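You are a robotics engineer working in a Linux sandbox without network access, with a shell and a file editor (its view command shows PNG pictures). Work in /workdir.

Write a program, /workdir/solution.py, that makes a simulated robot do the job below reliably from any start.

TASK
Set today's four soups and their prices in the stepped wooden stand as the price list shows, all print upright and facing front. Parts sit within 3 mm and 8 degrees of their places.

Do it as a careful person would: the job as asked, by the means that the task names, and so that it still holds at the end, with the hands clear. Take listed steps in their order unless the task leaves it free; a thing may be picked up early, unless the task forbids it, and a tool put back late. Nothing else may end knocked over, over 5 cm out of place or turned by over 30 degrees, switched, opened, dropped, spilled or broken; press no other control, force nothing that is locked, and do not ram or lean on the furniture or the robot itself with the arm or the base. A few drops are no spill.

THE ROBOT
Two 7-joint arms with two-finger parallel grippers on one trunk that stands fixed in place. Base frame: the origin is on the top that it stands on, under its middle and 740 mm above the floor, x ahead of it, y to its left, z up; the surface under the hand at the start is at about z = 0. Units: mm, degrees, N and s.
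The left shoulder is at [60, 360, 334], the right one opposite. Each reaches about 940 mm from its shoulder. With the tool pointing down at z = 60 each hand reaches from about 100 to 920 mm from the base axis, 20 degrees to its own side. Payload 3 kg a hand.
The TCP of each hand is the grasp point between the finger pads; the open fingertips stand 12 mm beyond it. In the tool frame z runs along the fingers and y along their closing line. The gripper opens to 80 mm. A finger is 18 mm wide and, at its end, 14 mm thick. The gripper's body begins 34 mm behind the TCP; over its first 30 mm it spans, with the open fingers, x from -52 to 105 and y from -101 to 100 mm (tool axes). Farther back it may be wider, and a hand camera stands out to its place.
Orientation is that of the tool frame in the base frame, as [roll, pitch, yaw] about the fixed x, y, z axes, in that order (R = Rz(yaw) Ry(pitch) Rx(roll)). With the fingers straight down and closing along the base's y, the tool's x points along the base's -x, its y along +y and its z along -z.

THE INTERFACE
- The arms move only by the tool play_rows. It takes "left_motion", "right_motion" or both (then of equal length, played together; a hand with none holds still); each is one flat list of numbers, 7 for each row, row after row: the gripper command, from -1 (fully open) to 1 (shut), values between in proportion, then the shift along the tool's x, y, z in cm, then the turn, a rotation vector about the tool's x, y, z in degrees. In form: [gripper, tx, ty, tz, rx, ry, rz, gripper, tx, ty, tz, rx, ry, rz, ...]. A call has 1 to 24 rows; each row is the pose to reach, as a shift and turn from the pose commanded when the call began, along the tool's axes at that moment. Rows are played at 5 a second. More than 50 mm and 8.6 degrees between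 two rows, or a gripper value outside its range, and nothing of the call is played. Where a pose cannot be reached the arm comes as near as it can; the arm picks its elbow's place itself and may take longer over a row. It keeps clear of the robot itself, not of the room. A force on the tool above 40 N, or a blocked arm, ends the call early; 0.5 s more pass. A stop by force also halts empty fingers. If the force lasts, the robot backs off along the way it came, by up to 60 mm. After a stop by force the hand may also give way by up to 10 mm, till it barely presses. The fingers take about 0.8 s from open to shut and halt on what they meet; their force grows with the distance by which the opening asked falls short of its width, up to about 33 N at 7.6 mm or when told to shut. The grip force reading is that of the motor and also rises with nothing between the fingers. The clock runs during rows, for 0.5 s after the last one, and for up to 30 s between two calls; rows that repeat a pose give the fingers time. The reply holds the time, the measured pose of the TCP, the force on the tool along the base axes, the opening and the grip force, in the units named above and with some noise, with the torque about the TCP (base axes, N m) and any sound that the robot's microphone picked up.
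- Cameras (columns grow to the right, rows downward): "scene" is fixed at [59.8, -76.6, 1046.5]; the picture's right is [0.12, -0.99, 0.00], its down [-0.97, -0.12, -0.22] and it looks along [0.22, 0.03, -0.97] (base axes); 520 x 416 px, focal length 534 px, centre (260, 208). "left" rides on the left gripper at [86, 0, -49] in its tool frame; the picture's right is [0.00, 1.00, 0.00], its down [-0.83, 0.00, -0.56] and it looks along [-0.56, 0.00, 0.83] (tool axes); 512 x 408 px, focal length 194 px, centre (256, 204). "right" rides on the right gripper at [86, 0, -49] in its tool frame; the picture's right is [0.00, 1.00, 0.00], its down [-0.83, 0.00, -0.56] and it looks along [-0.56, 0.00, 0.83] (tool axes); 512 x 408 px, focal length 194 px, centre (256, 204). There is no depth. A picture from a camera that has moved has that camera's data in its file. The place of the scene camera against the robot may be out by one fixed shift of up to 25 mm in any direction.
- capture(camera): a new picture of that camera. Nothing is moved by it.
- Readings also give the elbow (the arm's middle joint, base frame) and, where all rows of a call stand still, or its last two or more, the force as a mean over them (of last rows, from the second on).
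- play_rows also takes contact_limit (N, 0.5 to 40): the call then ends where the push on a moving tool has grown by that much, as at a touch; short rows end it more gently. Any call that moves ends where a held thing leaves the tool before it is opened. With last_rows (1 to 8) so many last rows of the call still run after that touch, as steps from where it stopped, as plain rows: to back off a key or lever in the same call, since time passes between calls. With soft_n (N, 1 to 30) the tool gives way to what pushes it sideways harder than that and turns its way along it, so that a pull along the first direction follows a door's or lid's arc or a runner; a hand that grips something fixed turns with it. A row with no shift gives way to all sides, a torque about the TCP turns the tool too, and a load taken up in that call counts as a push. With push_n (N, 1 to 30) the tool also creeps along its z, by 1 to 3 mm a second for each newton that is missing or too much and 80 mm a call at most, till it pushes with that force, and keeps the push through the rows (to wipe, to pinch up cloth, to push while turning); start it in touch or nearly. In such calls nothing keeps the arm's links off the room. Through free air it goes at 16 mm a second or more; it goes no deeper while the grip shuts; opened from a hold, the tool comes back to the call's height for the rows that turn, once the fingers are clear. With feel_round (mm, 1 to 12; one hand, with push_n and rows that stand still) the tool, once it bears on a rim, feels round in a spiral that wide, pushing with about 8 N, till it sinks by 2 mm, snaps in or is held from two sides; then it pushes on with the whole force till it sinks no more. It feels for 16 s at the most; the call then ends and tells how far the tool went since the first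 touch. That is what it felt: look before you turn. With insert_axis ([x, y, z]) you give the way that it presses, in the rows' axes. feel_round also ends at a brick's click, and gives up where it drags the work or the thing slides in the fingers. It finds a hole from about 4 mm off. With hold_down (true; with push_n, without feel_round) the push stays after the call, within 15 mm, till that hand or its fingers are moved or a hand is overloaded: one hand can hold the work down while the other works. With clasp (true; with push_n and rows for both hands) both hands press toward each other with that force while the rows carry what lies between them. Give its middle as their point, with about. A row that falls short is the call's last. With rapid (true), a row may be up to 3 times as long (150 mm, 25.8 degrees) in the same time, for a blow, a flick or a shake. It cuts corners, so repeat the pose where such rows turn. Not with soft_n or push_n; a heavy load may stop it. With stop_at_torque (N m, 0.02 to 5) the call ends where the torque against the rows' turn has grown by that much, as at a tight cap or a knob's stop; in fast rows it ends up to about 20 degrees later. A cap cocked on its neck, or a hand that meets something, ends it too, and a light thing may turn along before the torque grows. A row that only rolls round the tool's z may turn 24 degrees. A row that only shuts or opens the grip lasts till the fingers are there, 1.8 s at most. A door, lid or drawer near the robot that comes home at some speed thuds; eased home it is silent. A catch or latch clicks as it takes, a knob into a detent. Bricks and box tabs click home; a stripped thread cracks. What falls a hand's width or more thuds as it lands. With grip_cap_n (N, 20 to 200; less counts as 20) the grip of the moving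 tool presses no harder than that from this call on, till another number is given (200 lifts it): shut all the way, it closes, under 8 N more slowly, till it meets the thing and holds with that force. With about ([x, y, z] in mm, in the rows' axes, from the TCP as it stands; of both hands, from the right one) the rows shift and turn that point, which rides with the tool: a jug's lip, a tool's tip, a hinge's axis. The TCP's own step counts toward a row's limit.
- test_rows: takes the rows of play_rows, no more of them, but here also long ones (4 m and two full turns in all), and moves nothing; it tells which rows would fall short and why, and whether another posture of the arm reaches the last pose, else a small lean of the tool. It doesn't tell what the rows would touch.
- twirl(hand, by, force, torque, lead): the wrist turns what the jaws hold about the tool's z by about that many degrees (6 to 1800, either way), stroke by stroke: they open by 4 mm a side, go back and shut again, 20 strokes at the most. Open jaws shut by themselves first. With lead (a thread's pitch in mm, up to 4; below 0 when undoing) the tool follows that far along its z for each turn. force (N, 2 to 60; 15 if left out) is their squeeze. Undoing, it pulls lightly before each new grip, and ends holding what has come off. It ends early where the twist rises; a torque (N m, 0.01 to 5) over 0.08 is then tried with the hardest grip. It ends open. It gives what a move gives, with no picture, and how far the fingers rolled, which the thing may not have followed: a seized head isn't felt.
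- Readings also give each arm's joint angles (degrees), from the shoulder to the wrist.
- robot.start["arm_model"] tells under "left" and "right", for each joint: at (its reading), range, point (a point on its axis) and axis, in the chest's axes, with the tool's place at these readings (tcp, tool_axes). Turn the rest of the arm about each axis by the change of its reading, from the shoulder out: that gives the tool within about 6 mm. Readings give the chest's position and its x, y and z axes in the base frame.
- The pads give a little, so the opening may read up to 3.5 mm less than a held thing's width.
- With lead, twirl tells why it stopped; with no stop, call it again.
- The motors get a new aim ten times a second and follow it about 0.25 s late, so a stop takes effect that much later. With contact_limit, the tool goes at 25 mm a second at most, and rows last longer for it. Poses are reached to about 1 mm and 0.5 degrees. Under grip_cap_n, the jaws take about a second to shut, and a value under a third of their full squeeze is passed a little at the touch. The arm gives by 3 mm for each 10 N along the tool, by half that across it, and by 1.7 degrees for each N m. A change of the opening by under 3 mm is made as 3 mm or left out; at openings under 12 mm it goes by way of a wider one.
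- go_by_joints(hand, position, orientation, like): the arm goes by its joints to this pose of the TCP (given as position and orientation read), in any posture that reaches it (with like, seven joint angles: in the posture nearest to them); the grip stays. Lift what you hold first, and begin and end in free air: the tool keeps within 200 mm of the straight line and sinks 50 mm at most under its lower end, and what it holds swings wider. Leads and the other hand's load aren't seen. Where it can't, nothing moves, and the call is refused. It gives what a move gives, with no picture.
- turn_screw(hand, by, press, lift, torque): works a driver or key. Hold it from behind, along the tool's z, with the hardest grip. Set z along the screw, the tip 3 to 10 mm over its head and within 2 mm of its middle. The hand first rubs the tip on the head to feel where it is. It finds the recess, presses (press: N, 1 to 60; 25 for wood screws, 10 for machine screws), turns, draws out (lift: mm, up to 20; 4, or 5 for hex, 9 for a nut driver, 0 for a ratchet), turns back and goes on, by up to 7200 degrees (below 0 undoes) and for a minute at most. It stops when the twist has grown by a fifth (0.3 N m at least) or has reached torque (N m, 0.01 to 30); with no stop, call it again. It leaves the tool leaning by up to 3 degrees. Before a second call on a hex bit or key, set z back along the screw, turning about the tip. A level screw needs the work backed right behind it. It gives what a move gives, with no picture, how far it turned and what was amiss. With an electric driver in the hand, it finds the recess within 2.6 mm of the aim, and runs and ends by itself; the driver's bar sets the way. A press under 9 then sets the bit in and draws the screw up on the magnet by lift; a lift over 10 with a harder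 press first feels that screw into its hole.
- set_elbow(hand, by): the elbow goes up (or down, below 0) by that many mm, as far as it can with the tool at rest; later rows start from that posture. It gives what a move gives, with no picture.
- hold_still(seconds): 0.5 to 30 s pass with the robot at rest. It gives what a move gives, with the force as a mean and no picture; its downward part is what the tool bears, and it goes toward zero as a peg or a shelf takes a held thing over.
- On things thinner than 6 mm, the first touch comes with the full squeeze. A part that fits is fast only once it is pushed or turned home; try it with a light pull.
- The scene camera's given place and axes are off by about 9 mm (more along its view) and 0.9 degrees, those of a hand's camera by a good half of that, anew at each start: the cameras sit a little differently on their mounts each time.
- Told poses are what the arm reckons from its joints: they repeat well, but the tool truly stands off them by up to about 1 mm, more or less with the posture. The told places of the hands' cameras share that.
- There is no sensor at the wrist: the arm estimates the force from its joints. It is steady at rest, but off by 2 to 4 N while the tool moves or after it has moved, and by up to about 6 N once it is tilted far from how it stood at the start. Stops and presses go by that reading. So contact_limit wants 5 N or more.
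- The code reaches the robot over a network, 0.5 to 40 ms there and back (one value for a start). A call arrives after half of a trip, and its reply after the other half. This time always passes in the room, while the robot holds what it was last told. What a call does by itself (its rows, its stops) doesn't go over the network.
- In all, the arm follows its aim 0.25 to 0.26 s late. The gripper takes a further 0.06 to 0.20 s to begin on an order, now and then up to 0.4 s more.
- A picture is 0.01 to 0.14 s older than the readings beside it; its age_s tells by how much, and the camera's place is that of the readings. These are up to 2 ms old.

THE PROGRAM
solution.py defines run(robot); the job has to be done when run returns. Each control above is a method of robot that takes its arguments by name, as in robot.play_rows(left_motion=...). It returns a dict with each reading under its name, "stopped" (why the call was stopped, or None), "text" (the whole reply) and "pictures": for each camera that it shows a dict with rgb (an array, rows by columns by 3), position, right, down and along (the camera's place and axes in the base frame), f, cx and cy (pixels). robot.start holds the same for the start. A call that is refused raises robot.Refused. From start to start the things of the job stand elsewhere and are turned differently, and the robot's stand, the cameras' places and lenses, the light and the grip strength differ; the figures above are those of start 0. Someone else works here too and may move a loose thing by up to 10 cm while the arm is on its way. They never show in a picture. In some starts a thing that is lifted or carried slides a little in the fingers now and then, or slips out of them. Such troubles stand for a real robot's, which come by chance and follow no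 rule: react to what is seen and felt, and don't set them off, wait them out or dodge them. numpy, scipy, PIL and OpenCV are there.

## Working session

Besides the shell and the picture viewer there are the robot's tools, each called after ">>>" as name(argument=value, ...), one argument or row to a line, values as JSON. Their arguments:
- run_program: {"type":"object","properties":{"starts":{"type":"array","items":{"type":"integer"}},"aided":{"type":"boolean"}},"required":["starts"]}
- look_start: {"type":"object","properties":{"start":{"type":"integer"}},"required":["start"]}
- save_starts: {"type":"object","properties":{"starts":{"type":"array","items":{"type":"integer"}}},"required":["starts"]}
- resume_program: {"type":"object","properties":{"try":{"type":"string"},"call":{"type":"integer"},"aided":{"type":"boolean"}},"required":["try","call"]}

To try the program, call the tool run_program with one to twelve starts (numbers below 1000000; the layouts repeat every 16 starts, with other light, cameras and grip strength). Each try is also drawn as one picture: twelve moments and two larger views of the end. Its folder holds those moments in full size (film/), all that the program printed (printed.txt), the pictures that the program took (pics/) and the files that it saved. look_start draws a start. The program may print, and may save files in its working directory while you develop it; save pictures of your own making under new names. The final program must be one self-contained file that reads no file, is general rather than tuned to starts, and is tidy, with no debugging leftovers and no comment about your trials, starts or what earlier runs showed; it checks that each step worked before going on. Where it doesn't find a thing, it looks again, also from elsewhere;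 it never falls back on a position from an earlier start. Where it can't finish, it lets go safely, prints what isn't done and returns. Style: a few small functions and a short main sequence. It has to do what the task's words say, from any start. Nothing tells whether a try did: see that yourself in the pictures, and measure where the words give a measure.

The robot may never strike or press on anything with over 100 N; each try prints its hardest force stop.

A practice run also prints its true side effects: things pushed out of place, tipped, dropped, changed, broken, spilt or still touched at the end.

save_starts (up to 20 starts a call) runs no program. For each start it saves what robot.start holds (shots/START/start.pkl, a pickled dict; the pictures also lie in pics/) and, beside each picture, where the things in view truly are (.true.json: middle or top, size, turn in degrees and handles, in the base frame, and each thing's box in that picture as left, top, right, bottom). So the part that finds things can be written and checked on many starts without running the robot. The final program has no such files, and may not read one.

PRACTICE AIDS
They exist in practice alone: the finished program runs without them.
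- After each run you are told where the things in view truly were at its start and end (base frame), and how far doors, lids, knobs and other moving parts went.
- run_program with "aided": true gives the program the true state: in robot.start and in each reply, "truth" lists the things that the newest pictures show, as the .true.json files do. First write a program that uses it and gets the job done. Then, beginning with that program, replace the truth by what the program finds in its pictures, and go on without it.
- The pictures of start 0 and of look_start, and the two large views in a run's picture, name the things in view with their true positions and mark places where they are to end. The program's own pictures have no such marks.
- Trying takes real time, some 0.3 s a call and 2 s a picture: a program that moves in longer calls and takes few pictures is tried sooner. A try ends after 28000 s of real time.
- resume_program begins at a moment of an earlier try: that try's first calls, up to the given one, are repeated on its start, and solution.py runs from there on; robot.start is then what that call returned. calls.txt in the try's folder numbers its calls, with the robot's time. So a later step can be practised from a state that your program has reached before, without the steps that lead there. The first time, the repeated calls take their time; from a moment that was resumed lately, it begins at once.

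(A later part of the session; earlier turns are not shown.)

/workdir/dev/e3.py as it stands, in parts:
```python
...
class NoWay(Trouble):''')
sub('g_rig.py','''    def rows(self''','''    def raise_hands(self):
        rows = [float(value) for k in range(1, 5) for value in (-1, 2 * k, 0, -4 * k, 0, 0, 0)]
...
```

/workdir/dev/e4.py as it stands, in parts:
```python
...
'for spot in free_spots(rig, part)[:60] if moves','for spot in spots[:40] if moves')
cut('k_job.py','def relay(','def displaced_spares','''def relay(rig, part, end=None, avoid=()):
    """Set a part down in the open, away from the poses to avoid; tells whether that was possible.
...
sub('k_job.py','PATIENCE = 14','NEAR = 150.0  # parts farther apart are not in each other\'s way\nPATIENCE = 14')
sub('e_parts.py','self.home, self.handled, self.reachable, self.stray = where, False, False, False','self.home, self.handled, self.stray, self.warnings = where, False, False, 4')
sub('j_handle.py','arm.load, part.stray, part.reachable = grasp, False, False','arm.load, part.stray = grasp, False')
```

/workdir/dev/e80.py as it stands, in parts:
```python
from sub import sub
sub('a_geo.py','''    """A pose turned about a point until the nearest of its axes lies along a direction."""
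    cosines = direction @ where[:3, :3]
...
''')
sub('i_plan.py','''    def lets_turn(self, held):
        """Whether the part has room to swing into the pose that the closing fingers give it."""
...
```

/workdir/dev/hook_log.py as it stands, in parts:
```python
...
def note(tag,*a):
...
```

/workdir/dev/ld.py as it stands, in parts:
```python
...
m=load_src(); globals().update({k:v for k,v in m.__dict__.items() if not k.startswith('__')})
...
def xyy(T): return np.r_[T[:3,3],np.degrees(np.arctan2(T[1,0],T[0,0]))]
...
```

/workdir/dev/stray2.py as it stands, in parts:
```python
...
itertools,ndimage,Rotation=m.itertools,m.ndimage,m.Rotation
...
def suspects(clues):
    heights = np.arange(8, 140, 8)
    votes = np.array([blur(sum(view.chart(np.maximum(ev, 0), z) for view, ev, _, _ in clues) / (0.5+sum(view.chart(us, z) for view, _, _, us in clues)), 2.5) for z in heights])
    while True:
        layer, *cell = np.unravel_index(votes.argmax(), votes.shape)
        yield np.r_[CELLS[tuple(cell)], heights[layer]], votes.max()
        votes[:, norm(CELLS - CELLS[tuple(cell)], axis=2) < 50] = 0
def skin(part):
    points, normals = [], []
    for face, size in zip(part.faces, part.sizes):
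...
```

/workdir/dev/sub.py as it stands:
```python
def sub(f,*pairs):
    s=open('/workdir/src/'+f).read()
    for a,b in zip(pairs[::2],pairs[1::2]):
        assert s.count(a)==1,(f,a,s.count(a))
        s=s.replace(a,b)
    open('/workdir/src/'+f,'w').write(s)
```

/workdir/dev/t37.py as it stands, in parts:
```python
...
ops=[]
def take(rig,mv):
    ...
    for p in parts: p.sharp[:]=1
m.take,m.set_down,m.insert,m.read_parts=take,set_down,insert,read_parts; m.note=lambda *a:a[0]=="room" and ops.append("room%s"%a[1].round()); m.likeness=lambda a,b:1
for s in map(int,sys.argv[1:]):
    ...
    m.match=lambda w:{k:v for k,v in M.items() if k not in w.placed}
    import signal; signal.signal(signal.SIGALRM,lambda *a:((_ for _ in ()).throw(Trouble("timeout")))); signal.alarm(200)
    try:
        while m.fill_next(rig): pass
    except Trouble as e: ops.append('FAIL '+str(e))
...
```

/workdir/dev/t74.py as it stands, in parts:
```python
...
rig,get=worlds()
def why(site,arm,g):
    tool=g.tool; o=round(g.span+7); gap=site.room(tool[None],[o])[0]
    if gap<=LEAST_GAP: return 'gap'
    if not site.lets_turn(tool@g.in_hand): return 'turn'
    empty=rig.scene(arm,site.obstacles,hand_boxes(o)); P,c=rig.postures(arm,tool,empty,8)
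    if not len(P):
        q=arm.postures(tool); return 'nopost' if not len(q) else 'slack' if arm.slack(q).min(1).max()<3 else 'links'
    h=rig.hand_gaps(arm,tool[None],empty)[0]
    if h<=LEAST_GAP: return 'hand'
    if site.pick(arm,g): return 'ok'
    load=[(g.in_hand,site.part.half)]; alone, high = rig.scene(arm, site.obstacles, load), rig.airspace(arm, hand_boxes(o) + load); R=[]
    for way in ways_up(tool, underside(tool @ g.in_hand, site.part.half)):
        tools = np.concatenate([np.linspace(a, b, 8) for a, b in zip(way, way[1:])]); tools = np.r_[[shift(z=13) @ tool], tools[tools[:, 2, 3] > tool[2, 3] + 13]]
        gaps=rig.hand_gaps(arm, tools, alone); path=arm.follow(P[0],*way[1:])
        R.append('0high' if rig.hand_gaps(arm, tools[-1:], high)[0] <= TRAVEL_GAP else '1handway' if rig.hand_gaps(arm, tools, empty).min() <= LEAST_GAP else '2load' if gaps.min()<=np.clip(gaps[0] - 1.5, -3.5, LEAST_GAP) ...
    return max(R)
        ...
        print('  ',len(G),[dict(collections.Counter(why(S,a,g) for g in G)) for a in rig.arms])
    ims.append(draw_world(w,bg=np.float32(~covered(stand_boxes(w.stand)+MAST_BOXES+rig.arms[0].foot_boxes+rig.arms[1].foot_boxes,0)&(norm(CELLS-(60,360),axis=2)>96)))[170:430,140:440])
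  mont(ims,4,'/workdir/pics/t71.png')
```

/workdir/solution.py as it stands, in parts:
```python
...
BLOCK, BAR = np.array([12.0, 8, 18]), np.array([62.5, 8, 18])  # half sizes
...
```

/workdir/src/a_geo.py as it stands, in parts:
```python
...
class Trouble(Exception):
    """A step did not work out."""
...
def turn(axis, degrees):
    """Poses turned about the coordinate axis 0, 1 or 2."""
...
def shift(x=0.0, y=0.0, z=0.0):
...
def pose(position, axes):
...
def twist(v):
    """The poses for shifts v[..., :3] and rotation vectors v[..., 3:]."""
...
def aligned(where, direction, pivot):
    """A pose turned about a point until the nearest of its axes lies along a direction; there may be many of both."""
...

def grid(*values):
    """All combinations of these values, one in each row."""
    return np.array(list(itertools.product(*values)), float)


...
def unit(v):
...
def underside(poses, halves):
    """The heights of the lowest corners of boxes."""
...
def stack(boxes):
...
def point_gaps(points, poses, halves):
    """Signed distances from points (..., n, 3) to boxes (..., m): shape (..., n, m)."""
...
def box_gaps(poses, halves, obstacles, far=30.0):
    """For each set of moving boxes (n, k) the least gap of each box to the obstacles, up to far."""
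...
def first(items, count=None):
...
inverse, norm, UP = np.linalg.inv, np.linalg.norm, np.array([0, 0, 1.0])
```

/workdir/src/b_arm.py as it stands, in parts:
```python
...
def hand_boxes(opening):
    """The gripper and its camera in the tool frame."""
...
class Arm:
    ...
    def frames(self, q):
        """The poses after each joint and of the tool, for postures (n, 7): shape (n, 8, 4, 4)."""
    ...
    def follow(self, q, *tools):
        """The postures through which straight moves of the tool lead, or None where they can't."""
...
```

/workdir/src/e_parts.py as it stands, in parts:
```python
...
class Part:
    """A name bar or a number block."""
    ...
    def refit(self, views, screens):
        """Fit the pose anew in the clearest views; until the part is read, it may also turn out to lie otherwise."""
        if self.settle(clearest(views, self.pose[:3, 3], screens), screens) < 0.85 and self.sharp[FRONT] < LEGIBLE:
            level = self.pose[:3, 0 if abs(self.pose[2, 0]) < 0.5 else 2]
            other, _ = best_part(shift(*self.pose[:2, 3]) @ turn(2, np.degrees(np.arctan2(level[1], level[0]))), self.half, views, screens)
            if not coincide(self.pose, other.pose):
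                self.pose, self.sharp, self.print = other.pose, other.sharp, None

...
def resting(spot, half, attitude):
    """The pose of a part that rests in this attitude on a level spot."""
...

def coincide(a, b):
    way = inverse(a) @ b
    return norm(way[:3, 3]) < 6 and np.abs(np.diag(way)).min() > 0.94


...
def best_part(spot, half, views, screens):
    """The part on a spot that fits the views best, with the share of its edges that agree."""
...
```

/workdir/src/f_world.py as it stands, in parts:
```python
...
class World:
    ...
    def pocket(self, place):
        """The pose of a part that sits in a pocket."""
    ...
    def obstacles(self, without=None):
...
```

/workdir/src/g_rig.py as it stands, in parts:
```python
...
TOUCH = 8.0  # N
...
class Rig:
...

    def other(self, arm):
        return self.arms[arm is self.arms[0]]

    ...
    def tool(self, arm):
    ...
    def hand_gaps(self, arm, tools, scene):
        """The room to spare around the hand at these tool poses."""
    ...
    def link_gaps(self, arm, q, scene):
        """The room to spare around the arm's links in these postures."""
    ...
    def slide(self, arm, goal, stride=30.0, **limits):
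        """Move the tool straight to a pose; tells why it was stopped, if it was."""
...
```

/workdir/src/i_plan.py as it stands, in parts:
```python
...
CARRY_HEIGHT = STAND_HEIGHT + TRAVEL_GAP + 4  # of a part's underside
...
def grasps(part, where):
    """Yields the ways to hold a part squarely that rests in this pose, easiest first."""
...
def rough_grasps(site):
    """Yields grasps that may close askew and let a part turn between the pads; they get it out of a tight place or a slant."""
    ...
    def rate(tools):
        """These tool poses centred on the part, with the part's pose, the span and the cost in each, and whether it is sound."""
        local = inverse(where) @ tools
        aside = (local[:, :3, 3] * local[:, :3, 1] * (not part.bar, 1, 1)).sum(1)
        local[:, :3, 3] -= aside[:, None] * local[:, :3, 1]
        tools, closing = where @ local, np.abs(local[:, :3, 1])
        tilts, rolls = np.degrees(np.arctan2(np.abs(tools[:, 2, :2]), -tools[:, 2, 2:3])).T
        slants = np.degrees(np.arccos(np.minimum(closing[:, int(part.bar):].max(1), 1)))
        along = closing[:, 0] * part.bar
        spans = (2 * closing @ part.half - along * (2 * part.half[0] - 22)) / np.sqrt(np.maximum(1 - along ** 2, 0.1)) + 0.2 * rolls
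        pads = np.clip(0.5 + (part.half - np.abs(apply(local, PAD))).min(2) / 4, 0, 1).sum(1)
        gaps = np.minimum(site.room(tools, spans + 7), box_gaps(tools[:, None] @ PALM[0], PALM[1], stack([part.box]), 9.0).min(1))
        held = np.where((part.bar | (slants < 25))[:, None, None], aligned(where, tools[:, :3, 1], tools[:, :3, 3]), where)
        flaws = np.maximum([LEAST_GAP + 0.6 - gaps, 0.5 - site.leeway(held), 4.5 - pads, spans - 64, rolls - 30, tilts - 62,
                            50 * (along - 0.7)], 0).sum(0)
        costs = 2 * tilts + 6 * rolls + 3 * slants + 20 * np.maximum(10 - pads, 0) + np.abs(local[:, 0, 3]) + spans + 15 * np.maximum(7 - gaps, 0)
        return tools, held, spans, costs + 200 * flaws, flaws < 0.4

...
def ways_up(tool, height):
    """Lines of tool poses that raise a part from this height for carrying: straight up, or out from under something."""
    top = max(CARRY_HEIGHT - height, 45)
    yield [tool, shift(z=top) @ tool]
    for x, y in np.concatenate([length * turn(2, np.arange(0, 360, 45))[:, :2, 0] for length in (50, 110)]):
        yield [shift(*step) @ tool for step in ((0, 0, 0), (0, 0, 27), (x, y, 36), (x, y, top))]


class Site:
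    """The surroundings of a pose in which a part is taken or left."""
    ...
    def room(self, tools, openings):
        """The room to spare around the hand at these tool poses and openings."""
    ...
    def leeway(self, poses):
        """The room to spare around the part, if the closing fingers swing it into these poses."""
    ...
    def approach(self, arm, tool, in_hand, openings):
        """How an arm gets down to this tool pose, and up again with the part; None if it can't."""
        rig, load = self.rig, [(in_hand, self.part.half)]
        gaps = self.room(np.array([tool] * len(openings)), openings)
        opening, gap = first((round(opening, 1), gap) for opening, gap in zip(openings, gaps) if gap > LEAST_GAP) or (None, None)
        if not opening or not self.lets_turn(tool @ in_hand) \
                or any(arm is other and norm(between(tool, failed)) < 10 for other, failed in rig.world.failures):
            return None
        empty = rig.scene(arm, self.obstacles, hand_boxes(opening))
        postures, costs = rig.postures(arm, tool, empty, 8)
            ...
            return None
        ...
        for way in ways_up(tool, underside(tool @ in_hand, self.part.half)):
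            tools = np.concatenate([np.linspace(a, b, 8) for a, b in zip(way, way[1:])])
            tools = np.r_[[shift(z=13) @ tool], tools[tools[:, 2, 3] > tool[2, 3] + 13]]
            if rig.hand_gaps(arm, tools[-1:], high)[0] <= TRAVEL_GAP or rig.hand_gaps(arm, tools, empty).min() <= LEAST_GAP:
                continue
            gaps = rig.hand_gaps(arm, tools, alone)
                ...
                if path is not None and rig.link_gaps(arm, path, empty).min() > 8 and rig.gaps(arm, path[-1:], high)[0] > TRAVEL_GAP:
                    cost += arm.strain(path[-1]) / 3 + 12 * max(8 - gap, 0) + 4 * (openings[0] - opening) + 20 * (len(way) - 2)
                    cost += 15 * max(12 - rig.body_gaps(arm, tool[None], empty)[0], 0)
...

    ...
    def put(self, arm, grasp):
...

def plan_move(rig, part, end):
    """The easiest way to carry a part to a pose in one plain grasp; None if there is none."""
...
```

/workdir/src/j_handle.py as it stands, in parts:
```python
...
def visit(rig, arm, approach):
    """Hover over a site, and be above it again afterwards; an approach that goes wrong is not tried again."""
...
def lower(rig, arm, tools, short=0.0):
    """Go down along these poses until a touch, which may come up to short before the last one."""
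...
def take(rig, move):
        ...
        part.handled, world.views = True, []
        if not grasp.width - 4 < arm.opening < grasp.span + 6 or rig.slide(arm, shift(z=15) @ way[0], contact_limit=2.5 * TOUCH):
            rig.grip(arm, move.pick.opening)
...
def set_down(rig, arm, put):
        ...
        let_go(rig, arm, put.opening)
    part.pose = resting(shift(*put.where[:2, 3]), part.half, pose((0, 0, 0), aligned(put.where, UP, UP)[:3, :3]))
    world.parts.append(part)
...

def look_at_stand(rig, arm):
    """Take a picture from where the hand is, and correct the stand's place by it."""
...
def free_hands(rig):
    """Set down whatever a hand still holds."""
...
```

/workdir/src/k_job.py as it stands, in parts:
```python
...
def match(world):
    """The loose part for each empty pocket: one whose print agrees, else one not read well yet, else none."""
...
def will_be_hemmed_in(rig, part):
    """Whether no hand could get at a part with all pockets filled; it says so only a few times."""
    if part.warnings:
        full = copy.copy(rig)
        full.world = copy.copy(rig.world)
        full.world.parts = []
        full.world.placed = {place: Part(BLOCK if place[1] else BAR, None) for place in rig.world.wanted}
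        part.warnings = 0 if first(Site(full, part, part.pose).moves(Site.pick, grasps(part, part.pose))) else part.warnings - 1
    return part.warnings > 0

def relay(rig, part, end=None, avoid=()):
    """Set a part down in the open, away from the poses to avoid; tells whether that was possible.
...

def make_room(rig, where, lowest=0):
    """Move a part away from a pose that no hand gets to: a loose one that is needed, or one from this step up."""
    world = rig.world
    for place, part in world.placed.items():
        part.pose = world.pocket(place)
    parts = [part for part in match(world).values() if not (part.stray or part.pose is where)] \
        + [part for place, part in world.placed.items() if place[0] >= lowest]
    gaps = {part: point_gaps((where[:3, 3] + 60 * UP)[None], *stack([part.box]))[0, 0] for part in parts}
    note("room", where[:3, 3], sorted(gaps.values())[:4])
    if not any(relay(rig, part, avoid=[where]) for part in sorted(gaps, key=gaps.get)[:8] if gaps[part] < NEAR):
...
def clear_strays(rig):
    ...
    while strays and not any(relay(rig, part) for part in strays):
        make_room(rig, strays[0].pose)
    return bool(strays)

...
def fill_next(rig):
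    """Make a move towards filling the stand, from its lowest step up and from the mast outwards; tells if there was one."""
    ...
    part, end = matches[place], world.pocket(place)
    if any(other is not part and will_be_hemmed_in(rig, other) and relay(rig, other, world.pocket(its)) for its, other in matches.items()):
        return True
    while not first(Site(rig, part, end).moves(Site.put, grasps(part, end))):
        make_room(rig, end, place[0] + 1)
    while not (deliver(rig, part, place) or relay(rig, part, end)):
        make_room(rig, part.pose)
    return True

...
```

```bash
cd /workdir/dev; python - <<'E'
from sub import sub
sub('i_plan.py','''    top = max(CARRY_HEIGHT - height, 45)
    yield [tool, shift(z=top) @ tool]
    for x, y in np.concatenate([length * turn(2, np.arange(0, 360, 45))[:, :2, 0] for length in (50, 110)]):
        yield [shift(*step) @ tool for step in ((0, 0, 0), (0, 0, 27), (x, y, 36), (x, y, top))]
''','''    top, free = max(CARRY_HEIGHT - height, 50) - 27, shift(*27 * unit(UP - tool[2, 1] * tool[:3, 1])) @ tool
    yield [tool, free, shift(z=top) @ free]
    for x, y in np.concatenate([length * turn(2, np.arange(0, 360, 45))[:, :2, 0] for length in (50, 110)]):
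        yield [tool, free, shift(x, y, 12) @ free, shift(x, y, top) @ free]
''',' + 0.2 * rolls\n','\n','rolls - 30','rolls - 36','''            tools = np.concatenate([np.linspace(a, b, 8) for a, b in zip(way, way[1:])])
            tools = np.r_[[shift(z=13) @ tool], tools[tools[:, 2, 3] > tool[2, 3] + 13]]
''','''            tools = np.concatenate([np.linspace(a, b, 9) for a, b in zip(way, way[1:])])[4:]
''','20 * (len(way) - 2)','20 * (len(way) - 3)')
sub('j_handle.py','rig.slide(arm, shift(z=15) @ way[0], contact_limit','rig.slide(arm, way[1], contact_limit')
s=open('t74.py').read()
s=s.replace("np.linspace(a, b, 8) for a, b in zip(way, way[1:])]); tools = np.r_[[shift(z=13) @ tool], tools[tools[:, 2, 3] > tool[2, 3] + 13]]","np.linspace(a, b, 9) for a, b in zip(way, way[1:])])[4:]")
s=s.replace("    ims.append","""    w.parts=[p]; S=Site(rig,p,p.pose); G=list(rough_grasps(S)); print('  alone',len(G),[dict(collections.Counter(why(S,a,g) for g in G)) for a in rig.arms])
    for g in G[:3]: print('    ',g.tool[:3,3].round(),'z',g.tool[:3,2].round(2),'x',g.tool[:3,0].round(2),round(g.span),round(g.cost),S.room(g.tool[None],[g.span+7]))
    ims.append""")
open('t74.py','w').write(s)
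E
python t74.py
```

```text
7 True [186.97 303.94  18.    80.53] [331.21 108.76  -0.    88.81]
   206 [{'gap': 206}, {'gap': 206}]
   2 [{'1handway': 1, '2load': 1}, {'nopost': 2}]
  alone 5 [{'1handway': 3, 'links': 2}, {'nopost': 5}]
     [171. 251.  36.] z [ 0.35  0.4  -0.85] x [ 0.15 -0.92 -0.37] 32 437 [3.47]
     [169. 247.  37.] z [ 0.35  0.39 -0.85] x [ 0.16 -0.92 -0.35] 32 445 [6.35]
     [171. 255.  40.] z [ 0.29  0.41 -0.86] x [ 0.17 -0.91 -0.37] 32 466 [3.85]
8 True [  52.89  209.22   18.   -146.3 ] [366.22  29.48  -0.   -93.04]
   206 [{'gap': 191, 'links': 11, '3follow': 4}, {'gap': 191, 'slack': 4, 'nopost': 4, 'ok': 1, '3follow': 6}]
   90 [{'3follow': 36, 'links': 49, 'ok': 2, '4linkway': 2, '1handway': 1}, {'nopost': 16, 'slack': 35, 'links': 3, '3follow': 30, '1handway': 6}]
  alone 90 [{'3follow': 27, 'links': 60, 'ok': 1, '4linkway': 1, '1handway': 1}, {'slack': 37, 'nopost': 14, '3follow': 31, 'links': 3, 'ok': 3, '1handway': 2}]
     [  4. 177.  24.] z [ 0.18  0.13 -0.98] x [-0.8  -0.55 -0.22] 16 104 [7.07]
     [  5. 177.  27.] z [ 0.15  0.12 -0.98] x [-0.79 -0.58 -0.19] 17 107 [7.33]
     [  8. 179.  24.] z [ 0.21  0.15 -0.97] x [0.78 0.57 0.26] 17 108 [7.1]
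11 True [106.57 233.42  18.    20.04] [307.88   2.94   0.     5.01]
   206 [{'gap': 206}, {'gap': 206}]
   41 [{'links': 7, '5linkhigh': 2, 'ok': 16, '4linkway': 7, '3follow': 3, '1handway': 1, 'nopost': 5}, {'nopost': 30, 'slack': 5, 'links': 6}]
  alone 67 [{'ok': 41, '4linkway': 8, '3follow': 6, 'links': 8, '1handway': 2, 'nopost': 2}, {'ok': 10, 'nopost': 37, 'slack': 18, 'links': 2}]
     [151. 250.  34.] z [-0.86 -0.05 -0.51] x [-0.51 -0.04  0.86] 23 242 [7.67]
     [146. 248.  34.] z [-0.88 -0.04 -0.48] x [-0.48 -0.02  0.88] 23 251 [6.4]
     [154. 251.  22.] z [-0.8  -0.06 -0.6 ] x [-0.6  -0.04  0.8 ] 22 257 [5.04]
13 False [ 143.23  260.36   18.   -157.56] [291.84 179.28  -0.    93.63]
   88 [{'gap': 88}, {'gap': 88}]
   6 [{'3follow': 1, 'links': 5}, {'slack': 6}]
  alone 6 [{'3follow': 1, '4linkway': 1, 'links': 4}, {'slack': 6}]
     [134. 252.  39.] z [ 0.25  0.57 -0.78] x [ 0.48 -0.77 -0.41] 39 523 [3.14]
     [136. 249.  38.] z [ 0.27  0.54 -0.8 ] x [ 0.47 -0.8  -0.38] 39 536 [3.12]
     [136. 248.  37.] z [ 0.3   0.54 -0.79] x [ 0.48 -0.8  -0.36] 40 538 [3.99]
```

```bash
cd /workdir/dev; python - <<'E'
from sub import sub
sub('i_plan.py','''        yield [tool, free, shift(x, y, 12) @ free, shift(x, y, top) @ free]
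''','''        for bend in (shift(z=top), shift(x, y, 12)):
            yield [tool, free, bend @ free, shift(x, y, top) @ free]
''','rolls - 36','rolls - 30','''def plan_move(rig, part, end):''','''def can(step, rig, part, where):
    """Whether a step (pick or put) can be done in a plain grasp with a part in this pose."""
    return bool(first(Site(rig, part, where).moves(step, grasps(part, where))))


def plan_move(rig, part, end):''')
open('/workdir/src/i_plan.py','a').write('''

def sweeps(rig, part):
    """Yields the shifts along the table that bring a part to where a hand gets at it."""
    site, level = Site(rig, part, part.pose), settled(part, part.pose)
    headings = heading(level) + np.array([0, 90, 180, 270] + [] if part.bar else range(0, 360, 15))
    for length, along in itertools.product((70, 110, 150), turn(2, headings)[:, :3, 0]):
        poses = np.array([shift(*length * share * along) @ level for share in np.linspace(0.1, 1, 10)])
        if site.leeway(poses).min() > 0 and all(can(Site.pick, rig, part, where) for where in poses[[7, 9]]):
            yield length * along


def plan_rake(rig, part, bar):
    """A way to take a bar by one end, and to sweep a part into the open with its other end; None if there is none."""
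    holds = (grasp for grasp in grasps(bar, bar.pose) if abs(grasp.in_hand[2, 0]) > 0.5 and grasp.in_hand[2, 3] > 25)
    moves = first(Site(rig, bar, bar.pose).moves(Site.pick, holds), 6)
    for sweep in first(sweeps(rig, part), 6) if moves else ():
        found, across = [], pose(part.pose[:3, 3], np.c_[-UP, unit(sweep), np.cross(-UP, unit(sweep))])
        for lean in sorted(rig.random.normal(0, (0, 0, 0, 15, 25, 20), (60, 6)), key=norm):
            begin = across @ twist(lean) @ shift(-BAR[0])
            begin[2, 3] -= underside(begin, BAR) - 7
            while box_gaps(begin[None, None], BAR[None], stack([part.box])) < 7:
                begin[:3, 3] -= 2 * unit(sweep)
            for move, flip in itertools.product(map(copy.copy, moves), (0, 180)):
                arm, grasp = move.arm, move.grasp
                move.put = Site(rig, bar, begin @ turn(0, flip) @ turn(2, 180 * (grasp.in_hand[2, 0] < 0))).put(arm, grasp)
                if move.put:
                    move.end = shift(*sweep + 7 * unit(sweep)) @ move.put.way[0]
                    path = arm.follow(move.put.posture, *move.put.way[-2::-1], move.end)
                    scene = rig.scene(arm, rig.imagine(parts=set(rig.world.parts) - {part}).world.obstacles(bar), hand_boxes(24) + [(grasp.in_hand, BAR)])
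                    if path is not None and rig.gaps(arm, path[-1 - int(norm(sweep) / 30):], scene).min() > 5:
                        found.append((move.cost + move.put.cost + 4 * norm(lean), move))
            if len(found) > 5:
                break
        if found:
            return min(found, key=lambda option: option[0])[1]
''')
sub('a_geo.py','''def grid(*values):''','''def heading(where):
    """The direction of the first level axis of a pose."""
    x, y, _ = where[:3, 0 if abs(where[2, 0]) < 0.5 else 2]
    return np.degrees(np.arctan2(y, x))


def grid(*values):''')
sub('e_parts.py','''            level = self.pose[:3, 0 if abs(self.pose[2, 0]) < 0.5 else 2]
            other, _ = best_part(shift(*self.pose[:2, 3]) @ turn(2, np.degrees(np.arctan2(level[1], level[0]))), self.half, views, screens)
''','''            other, _ = best_part(shift(*self.pose[:2, 3]) @ turn(2, heading(self.pose)), self.half, views, screens)
''','''def coincide(a, b):''','''def settled(part, where):
    """The pose in which a part comes to rest on the table, from one that is nearly level."""
    return resting(shift(*where[:2, 3]), part.half, pose((0, 0, 0), aligned(where, UP, UP)[:3, :3]))


def coincide(a, b):''')
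sub('g_rig.py','''    def other(self, arm):''','''    def imagine(self, **changes):
        """The robot in a world that differs from the real one, to plan with."""
        rig = copy.copy(self)
        rig.world = copy.copy(self.world)
        vars(rig.world).update(changes)
        return rig

    def other(self, arm):''')
sub('j_handle.py','''resting(shift(*put.where[:2, 3]), part.half, pose((0, 0, 0), aligned(put.where, UP, UP)[:3, :3]))''','settled(part, put.where)',
'''def look_at_stand(rig, arm):''','''def sweep_with(rig, move):
    """Lower the held bar's end behind a part, push the part along, and come back the same way."""
    with visit(rig, move.arm, move.put):
        lower(rig, move.arm, move.put.way[-2::-1])
        rig.slide(move.arm, move.end, 12, contact_limit=TOUCH)
        rig.slide(move.arm, move.put.way[0], 12, contact_limit=TOUCH)


def look_at_stand(rig, arm):''')
sub('k_job.py','''        full = copy.copy(rig)
        full.world = copy.copy(rig.world)
        full.world.parts = []
        full.world.placed = {place: Part(BLOCK if place[1] else BAR, None) for place in rig.world.wanted}
        part.warnings = 0 if first(Site(full, part, part.pose).moves(Site.pick, grasps(part, part.pose))) else part.warnings - 1
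''','''        full = rig.imagine(parts=[], placed={place: Part(BLOCK if place[1] else BAR, None) for place in rig.world.wanted})
        part.warnings = 0 if can(Site.pick, full, part, part.pose) else part.warnings - 1
''','''    while not first(Site(rig, part, end).moves(Site.put, grasps(part, end))):
''','''    while not can(Site.put, rig, part, end):
''','''def make_room(rig, where, lowest=0):
    """Move a part away from a pose that no hand gets to: a loose one that is needed, or one from this step up."""
    world = rig.world
    for place, part in world.placed.items():
        part.pose = world.pocket(place)
    parts = [part for part in match(world).values() if not (part.stray or part.pose is where)] \\
        + [part for place, part in world.placed.items() if place[0] >= lowest]
    gaps = {part: point_gaps((where[:3, 3] + 60 * UP)[None], *stack([part.box]))[0, 0] for part in parts}
''','''def movable(world, where, lowest=0):
    """The parts that may be moved for the sake of another pose: loose ones that are needed, and those from this step up."""
    for place, part in world.placed.items():
        part.pose = world.pocket(place)
    return [part for part in match(world).values() if not (part.stray or part.pose is where)] \\
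        + [part for place, part in world.placed.items() if place[0] >= lowest]


def rake_out(rig, part):
    """Sweep a part into the open with a bar, if no hand would get at it even with the other parts away."""
    bars = [bar for bar in movable(rig.world, part.pose) if bar.bar]
    if underside(*part.box) < 8 and not can(Site.pick, rig.imagine(parts=[], placed={}), part, settled(part, part.pose)):
        if move := first(filter(None, (plan_rake(rig, part, bar) for bar in bars))):
            note("rake", move.arm.name, part.pose[:3, 3], move.end[:3, 3] - move.put.way[0][:3, 3], move.put.where[:3, 0], move.cost, move.put.cost)
            take(rig, move)
            sweep_with(rig, move)
            part.handled, part.pose = True, move.end @ inverse(move.put.way[0]) @ part.pose
            raise Trouble("a part has been swept out of a tight place")


def make_room(rig, where, lowest=0):
    """Move a part away from a pose that no hand gets to."""
    gaps = {part: point_gaps((where[:3, 3] + 60 * UP)[None], *stack([part.box]))[0, 0] for part in movable(rig.world, where, lowest)}
''','''        make_room(rig, strays[0].pose)
''','''        rake_out(rig, strays[0])
        make_room(rig, strays[0].pose)
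''','''        make_room(rig, part.pose)
''','''        rake_out(rig, part)
        make_room(rig, part.pose)
''','''    if any(other is not part and will_be_hemmed_in(rig, other) and relay(rig, other, world.pocket(its)) for its, other in matches.items()):
        return True
''','''    for its, other in matches.items():
        if other is not part and will_be_hemmed_in(rig, other) and (relay(rig, other, world.pocket(its)) or rake_out(rig, other)):
            return True
''')
s=open('t37.py').read()
s=s.replace("m.take,m.set_down,","m.sweep_with=lambda rig,mv:ops.append('SWEEP%s%s(%d)'%((mv.end[:2,3]-mv.put.way[0][:2,3]).round(),mv.put.where[:3,0].round(1),mv.put.cost))\nm.take,m.set_down,")
s=s.replace("        while m.fill_next(rig): pass","""        while True:
            try:
                if not m.fill_next(rig): break
            except Trouble as e:
                if 'swept' not in str(e): raise
                m.free_hands(rig)""").replace("alarm(200)","alarm(270)")
open('t37.py','w').write(s)
E
grep -n "heading" ../src/*.py | cut -c1-140; (python t37.py 7 8 > o1.txt 2>&1 &  python t37.py 13 11 > o2.txt 2>&1; wait); cat o1.txt o2.txt | cut -c1-900
```

```text
../src/a_geo.py:77:def heading(where):
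../src/d_stand.py:53:    """The list's edges for fit(): those of its orange lines and of its green heading."""
../src/d_stand.py:59:    """The rough pose of the price list, from the colours of its heading, its lines and its margins."""
../src/e_parts.py:75:            other, _ = best_part(shift(*self.pose[:2, 3]) @ turn(2, heading(self.pose)), self.half, views, screens)
../src/g_rig.py:216:    def viewpoints(self, arm, corners, worth, heading=None, whole=True):
../src/g_rig.py:224:        if heading is not None:
../src/g_rig.py:225:            liking *= cameras[:, :3, 0] @ turn(2, heading)[:3, 0] > 0.75
../src/h_survey.py:34:    for arm, heading in itertools.product(rig.arms, range(0, 360, 90)):
../src/h_survey.py:35:        rig.look(corners, gain([0], 1.0), 0.1, [arm], heading=heading)
../src/h_trays.py:75:    for lean, heading in ((0, 0), (50, 0), (50, 90), (50, 180), (50, 270)):
../src/h_trays.py:76:        face = pose(spot + 8 * UP, (world.stand @ turn(2, heading) @ turn(0, lean))[:3, :3])
../src/h_trays.py:107:    views = [rig.look(rectangles(world.stand @ shift(x, z=50), (90, 115))[None], gain([0], 1.2), heading=heading)
../src/h_trays.py:108:             for x, heading in ((-70, 0), (70, 90), (-70, 180), (70, 270))]
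../src/i_plan.py:215:    headings = heading(level) + np.array([0, 90, 180, 270] + [] if part.bar else range(0, 360, 15))
../src/i_plan.py:216:    for length, along in itertools.product((70, 110, 150), turn(2, headings)[:, :3, 0]):
7 64s 3 l337>R[ 97 -17][ 320 -350] l86>04 r67>03 l108>02 room[187. 304.  18.] l188>R[272 418][495 455] room[187. 304.  18.] r92>R[122 170][ 425 -210] room[187. 304.  18.] FAIL no hand can get at a part or a pocket
8 19s 18 r64>02 l212>03 l72>04 l76>00 r72>12 r161>R[ 463 -177][ 390 -245] l48>11 l92>R[ 236 -324][ 285 -385] l98>13 l71>14 r173>10 l47>22 r76>23 l56>24 l299>R[ 53 209][425 315] l35>20 r86>32 l19>R[ 167 -100][ 180 -105] l43>31 r39>33 r42>34 l28>30
13 60s 18 l254 SWEEP[-93. -71.][ 0. -0.  1.](36)>R[429 368][ 460 -140] r98>04 r101>R[454 -14][ 460 -315] r52>03 l92>02 l295>00 r167>14 r112>13 r56>R[438  52][ 460 -315] r67>12 r82>11 r45>10 r114>24 r261>23 l91>R[126 -32][ 180 -105] r151>22 l105>20 r190>R[ 50 189][ 180 -105] l282>34 l71>R[ 207 -283][ 285 -210] r330>33 r232>32 r66>31 l204>30
11 29s 18 r418>R[107 233][390 385] l75>00 l93>02 r76>R[ 272 -537][ 285 -560] r97>03 l54>04 l9>R[420 217][460 350] l34>10 r66>R[ 399 -424][ 425 -490] r34>11 r43>12 l48>13 r9>R[ 443 -154][ 390 -175] r37>14 r304>20 l113>R[ 506 -191][ 390 -175] r37>22 l89>R[  88 -162][ 285 -175] l57>23 l82>R[ 209 -213][ 250 -175] l47>24 r124>R[297 255][460 350] l74>30 l49>31 r33>32 r278>R[ 209 -396][ 285 -560] r109>33 r274>34
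```

```bash
cd /workdir/dev; sed -i 's/def heading(where)/def yaw_of(where)/' ../src/a_geo.py; sed -i 's/heading(self.pose)/yaw_of(self.pose)/' ../src/e_parts.py; sed -i 's/headings = heading(level) + np.array(\[0, 90, 180, 270\] + \[\] if part.bar else range(0, 360, 15))/headings = yaw_of(level) + np.arange(0, 360, 90 if part.bar else 15)/' ../src/i_plan.py; cat > t77.py <<'E'
from ld import *
import collections
from t74 import why,rig,get
w=get(7); w.clutter=[]; p=min(w.parts,key=lambda p:norm(p.pose[:2,3]-(187,304)))
for keep in (1,0):
  if not keep: w.parts=[q for q in w.parts if norm(q.pose[:2,3]-(272,418))>20]
  S=Site(rig,p,p.pose); print([s.round() for s in sweeps(rig,p)], w.edges)
  for L in (60,90,120,150):
    T=shift(*L*p.pose[:3,0])@p.pose; S2=Site(rig,p,T); G=list(grasps(p,T))
    print(L,S.leeway(T[None]),[dict(collections.Counter(why(S2,a,g) for g in G)) for a in rig.arms])
E
python t77.py
```

```text
[array([ 18., 108.,   0.]), array([ 25., 148.,   0.])] (np.float64(742.0), np.float64(-476.0), np.float64(746.0))
60 [3.5] [{'gap': 206}, {'gap': 206}]
90 [3.5] [{'gap': 194, 'nopost': 12}, {'gap': 194, '3follow': 6, 'slack': 4, 'ok': 2}]
120 [3.5] [{'gap': 168, 'nopost': 38}, {'gap': 168, 'slack': 8, 'nopost': 6, '3follow': 9, 'ok': 13, 'links': 2}]
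150 [3.5] [{'gap': 148, 'nopost': 58}, {'gap': 148, 'slack': 16, '3follow': 15, 'nopost': 6, 'ok': 14, 'links': 7}]
[array([12., 69.,  0.]), array([ 18., 108.,   0.]), array([ 25., 148.,   0.])] (np.float64(742.0), np.float64(-476.0), np.float64(746.0))
60 [3.5] [{'gap': 204, 'nopost': 2}, {'gap': 204, 'ok': 2}]
90 [3.5] [{'gap': 188, 'nopost': 18}, {'gap': 188, '3follow': 6, 'slack': 4, 'ok': 8}]
120 [3.5] [{'gap': 168, 'nopost': 38}, {'gap': 168, 'slack': 8, 'nopost': 6, '3follow': 9, 'ok': 13, 'links': 2}]
150 [3.5] [{'gap': 148, 'nopost': 58}, {'gap': 148, 'slack': 16, '3follow': 15, 'nopost': 6, 'ok': 14, 'links': 7}]
```

```bash
cd /workdir/dev; cat > t78.py <<'E'
from ld import *
import collections,copy,itertools
from t74 import why,rig,get
w=get(7); w.clutter=[]; part=min(w.parts,key=lambda p:norm(p.pose[:2,3]-(187,304)))
for bar in [b for b in w.parts if b.bar and b is not part]:
    holds = (grasp for grasp in grasps(bar, bar.pose) if abs(grasp.in_hand[2, 0]) > 0.5 and grasp.in_hand[2, 3] > 25)
    moves = first(Site(rig, bar, bar.pose).moves(Site.pick, holds), 6)
    print(xyy(bar.pose),[(mv.arm.name[0],mv.grasp.in_hand[[0,2],0].round(1).tolist(),mv.grasp.in_hand[[0,2],3].round().tolist()) for mv in moves])
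    C=collections.Counter()
    for sweep in first(sweeps(rig, part), 1):
        across = pose(part.pose[:3, 3], np.c_[-UP, unit(sweep), np.cross(-UP, unit(sweep))])
        for lean in sorted(rig.random.normal(0, (0, 0, 0, 15, 25, 20), (60, 6)), key=norm):
            begin = across @ twist(lean) @ shift(-BAR[0])
            begin[2, 3] -= underside(begin, BAR) - 7
            while box_gaps(begin[None, None], BAR[None], stack([part.box])) < 7:
                begin[:3, 3] -= 2 * unit(sweep)
            for move, flip in itertools.product(map(copy.copy, moves), (0, 180)):
                arm, grasp = move.arm, move.grasp
                S=Site(rig, bar, begin @ turn(0, flip) @ turn(2, 180 * (grasp.in_hand[2, 0] < 0)))
                put = S.put(arm, grasp)
                if not put:
                    g=copy.copy(grasp); g.tool=S.where@inverse(g.in_hand); C[arm.name[0]+why(S,arm,g)]+=1; continue
                end = shift(*sweep + 7 * unit(sweep)) @ put.way[0]
                path = arm.follow(put.posture, *put.way[-2::-1], end)
                if path is None: C['path']+=1; continue
                scene = rig.scene(arm, rig.imagine(parts=set(rig.world.parts) - {part}).world.obstacles(bar), hand_boxes(24) + [(grasp.in_hand, BAR)])
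                P=path[-1 - int(norm(sweep) / 30):]
                C['hand' if rig.hand_gaps(arm,arm.frames(P)[:,-1],scene).min()<=5 else 'link' if rig.link_gaps(arm,P,scene).min()<=5 else 'OK']+=1
    print('   ',dict(C))
E
python t78.py
```

```text
[464.87 377.83  18.   -17.27] []
    {}
[271.87 418.12  18.   -96.54] [('r', [-0.8, -0.6], [29.0, 32.0]), ('l', [0.8, 0.6], [29.0, 32.0]), ('l', [-0.8, 0.6], [-11.0, 28.0]), ('r', [-0.8, -0.6], [11.0, 28.0]), ('l', [0.8, 0.6], [11.0, 28.0]), ('r', [-0.8, -0.6], [39.0, 40.0])]
    {'rgap': 329, 'lgap': 333, 'path': 13, 'hand': 17, 'lslack': 3, 'llinks': 3, 'rlinks': 4, 'OK': 1, 'r1handway': 2, 'lnopost': 7, 'r3follow': 2, 'r2load': 3, 'r0high': 3}
[335.53 405.07  18.   -89.96] [('r', [-0.8, -0.6], [29.0, 32.0]), ('l', [-0.8, -0.6], [29.0, 32.0]), ('l', [0.8, 0.6], [29.0, 32.0]), ('l', [-0.8, 0.6], [-11.0, 28.0]), ('r', [-0.8, -0.6], [11.0, 28.0]), ('l', [-0.8, -0.6], [11.0, 28.0])]
    {'rgap': 232, 'lgap': 454, 'path': 11, 'hand': 5, 'lslack': 11, 'l3follow': 1, 'rlinks': 3, 'r3follow': 1, 'lnopost': 2}
[122.09 169.93  18.   166.38] []
    {}
```

```bash
cd /workdir/dev; python - <<'E'
s=open('/workdir/src/i_plan.py').read()
s=s[:s.index('def plan_rake')]+'''def rakings(site, move, sweep):
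    """Yields the ways in which the bar held in a move can be lowered behind a part and pushed through a sweep."""
    rig, arm, grasp, along = site.rig, move.arm, move.grasp, unit(sweep)
    leans = np.array(sorted(rig.random.normal(0, (0, 0, 0, 20, 30, 15), (400, 6)), key=norm))
    bars = pose(site.where[:3, 3], np.c_[UP, along, np.cross(UP, along)]) @ twist(leans) @ shift(BAR[0]) \\
        @ turn(0, rig.random.choice((0, 180), 400)) @ turn(2, 180 * (grasp.in_hand[2, 0] > 0))
    bars[:, 2, 3] -= underside(bars, BAR) - 7
    for _ in range(60):
        bars[box_gaps(bars[:, None], BAR[None], stack([site.part.box]))[:, 0] < 7, :3, 3] -= 2 * along
    tools, scene = bars @ inverse(grasp.in_hand), rig.scene(arm, site.obstacles, hand_boxes(24) + [(grasp.in_hand, BAR)])
    free = np.min([rig.hand_gaps(arm, shift(*share * sweep) @ tools, scene) for share in (0, 0.3, 0.6, 1)], 0) > 5
    for where, lean in first(zip(bars[free], leans[free]), 25):
        if put := Site(rig, grasp.part, where).put(arm, grasp):
            end = shift(*sweep) @ put.way[0]
            path = arm.follow(put.posture, *put.way[-2::-1], end)
            if path is not None and rig.link_gaps(arm, path, scene).min() > 8:
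                yield SimpleNamespace(**vars(move), put=put, end=end, total=move.cost + put.cost + 4 * norm(lean))


def plan_rake(rig, part, bar):
    """A way to take a bar by one end, and to sweep a part into the open with its other end; None if there is none."""
    holds = (grasp for grasp in grasps(bar, bar.pose) if abs(grasp.in_hand[2, 0]) > 0.5 and grasp.in_hand[2, 3] > 31)
    moves = first(Site(rig, bar, bar.pose).moves(Site.pick, holds), 8)
    site = Site(rig.imagine(parts=[other for other in rig.world.parts if other is not bar]), part, part.pose)
    for sweep in first(sweeps(site), 6) if moves else ():
        if options := [option for move in moves for option in first(rakings(site, move, sweep), 2)]:
            return min(options, key=lambda option: option.total)
'''
open('/workdir/src/i_plan.py','w').write(s)
from sub import sub
sub('i_plan.py','def sweeps(rig, part):','def sweeps(site):','''    site, level = Site(rig, part, part.pose), settled(part, part.pose)
''','''    part, level = site.part, settled(site.part, site.where)
''','(70, 110, 150)','(80, 120, 160)','can(Site.pick, rig, part, where) for where in poses[[7, 9]]','can(Site.pick, site.rig, part, where) for where in poses[[6, 9]]')
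E
(python t37.py 7 > o1.txt 2>&1 &  python t37.py 13  > o2.txt 2>&1; wait); cat o1.txt o2.txt | cut -c1-500
```

```text
7 26s 18 l282 SWEEP[13. 79.][-0.   0.1 -1. ](26)>R[272 418][495 455] l334>R[ 97 -17][ 320 -350] l86>04 r67>03 l108>02 l340>R[200 383][ 425 -245] r36>00 l236>14 l77>13 r41>12 l33>10 l47>11 r90>24 r141>23 l105>20 l129>22 l250>34 l234>33 r197>30 r142>32 r134>31
13 48s 18 l268 SWEEP[ -98. -127.][ 0.1  0.1 -1. ](62)>R[211 476][ 425 -350] r98>04 r101>R[454 -14][ 460 -140] r58>03 l92>02 r52>00 r167>14 r112>13 r56>R[438  52][ 460 -140] r50>12 r82>11 l224>10 r114>24 r261>23 l91>R[126 -32][ 180 -105] r151>22 l105>20 r162>R[ 46 134][ 180 -105] r258>34 l71>R[ 207 -283][ 285 -210] r330>33 r232>32 r66>31 l204>30
```

```bash
cd /workdir; cat mk.sh; cat dev/hook_log.py; cat dev/hook_drop.py; sh mk.sh; python -c "import solution"; grep -c . solution.py; ls runs | tail -5
```

```text
cat src/*.py dev/hook_log.py > solution.py; python -c "import solution"

import pickle, time, traceback
OUT=[]; SHOTS=[]; RIG=[]; STATES=[]; CALLS=[]
def note(tag,*a):
    f=lambda v: np.round(v,1 if np.ndim(v) else 2).tolist() if isinstance(v,(np.ndarray,float,np.floating,list)) else v
    OUT.append('%4d %3d c%d '%(RIG[0].reading['time'],len(SHOTS),len(CALLS))+tag+' '+' '.join(str(f(v)) for v in a))
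    open('notes.txt','a').write(OUT[-1]+'\n')
_run=run; _Rig=Rig
class Rig(_Rig):
    def __init__(s,*a): _Rig.__init__(s,*a); RIG.append(s)
def _init(self,*a):
    Exception.__init__(self,*a); r=RIG[0]
    note('!!'+type(self).__name__,str(a[0])[:120],*[r.tool(x)[:3,3].round().astype(int) for x in r.arms if r.tool(x)[2,3]<900],'/'.join([f.name for f in traceback.extract_stack()[-7:-1] if f.name[0] not in '<_']))
Trouble.__init__=_init
def state(w,**k):
    STATES.append(dict(k,n=len(SHOTS),stand=w.stand,clutter=w.clutter,props=w.props,placed=list(w.placed),parts=[(p.bar,p.pose,p.sharp.copy(),p.print,p.stray) for p in w.parts]))
_look_around=look_around
def look_around(rig):
    n=len(SHOTS); _look_around(rig); w=rig.world; M=match(w)
    note('survey','parts',len(w.parts),'placed',len(w.placed),'matched',len(M),'of',len(w.wanted)-len(w.placed),'clutter',len(w.clutter),'unread',sum(p.sharp[0]<=READABLE for p in w.parts),
         'lying',*[np.r_[p.pose[:3,3],p.pose[2,:3]] for p in w.parts if p.pose[2,2]<.9 or p.stray],'cpu',round(time.process_time()))
    state(w,kind='survey',first=n)
_find_strays=find_strays
def find_strays(rig):
    state(rig.world,kind='strays',first=len(SHOTS)-len(rig.world.views)); _find_strays(rig)
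_examine=examine
def examine(rig,spot,half):
    n=len(SHOTS); r=_examine(rig,spot,half); state(rig.world,kind='examine',first=n,spot=spot,bar=half is BAR,found=r and r.pose); return r
def run(robot):
    t0=time.time()
    class R:
        Refused=robot.Refused; start=robot.start
        def __getattr__(s,k):
            def f(**a):
                rig=RIG[0]; c=dict(k=k,a=a,q=[rig.joints(x) for x in rig.arms]); CALLS.append(c)
                try: r=getattr(robot,k)(**a)
                except robot.Refused as e: c['refused']=str(e); raise
                c['r']={x:v for x,v in r.items() if x!='pictures' and (x!='text' or k=='test_rows')}
                if k=='capture':
                    world=rig.world; camera=a['camera']; a=[a for a in rig.arms if a.name==camera][0]
                    SHOTS.append(dict(r['pictures'][camera],name=camera,tool=rig.tool(a),q=c['q'],opening=a.opening,truth=r.get('truth',[]),
                       load=a.load and (a.load.part.bar,a.load.in_hand,1,a.load.width),stand=world.stand,contents=world.contents(),placed=list(world.placed)))
                return r
            return f
    try:
        _run(R())
    finally:
        rig=RIG[0]; world=rig.world
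        print('real',round(time.time()-t0),'cpu',round(time.process_time()),'pics',len(SHOTS))
        pickle.dump(dict(shots=SHOTS,states=STATES,calls=CALLS,start=dict(robot.start),stand=world.stand,board=world.board,edges=world.edges,clutter=world.clutter,wanted=world.wanted,
            mounts={a.name:a.mount_error for a in rig.arms},parts=[(p.bar,p.pose,p.sharp,p.print) for p in world.parts]),open('log.pkl','wb'))

_insert=insert; RND=np.random.default_rng(int(time.time()*1000)%100000); WHEN=sorted(RND.choice(np.arange(2,17),2,replace=False))
def insert(rig,arm,put,place):
    w=rig.world
    if not WHEN or len(w.placed)<WHEN[0]: return _insert(rig,arm,put,place)
    WHEN.pop(0); part=arm.load.part; rig.travel(arm,put.posture)
    p=apply(w.stand,[RND.uniform(-140,140),RND.uniform(-70,90),0]); t=rig.tool(arm); d=p[:2]-t[:2,3]; d*=min(1,90/norm(d))
    goal=shift(*d,RND.uniform(0,20))@t@turn(2,RND.uniform(-25,25))
    if rig.hand_gaps(arm,goal[None],rig.airspace(arm,arm.hand()))[0]<12: goal=t
    if rig.can_slide(arm,goal): rig.slide(arm,goal,contact_limit=8)
    at=rig.tool(arm)@arm.load.in_hand; arm.load=None; rig.grip(arm,50)
    note('DROP',part.bar,place,apply(inverse(w.stand),at[:3,3]))
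    raise Trouble('staged drop')
1668
025_start9
026_start3
027_start3
028_start3
029_start4
```

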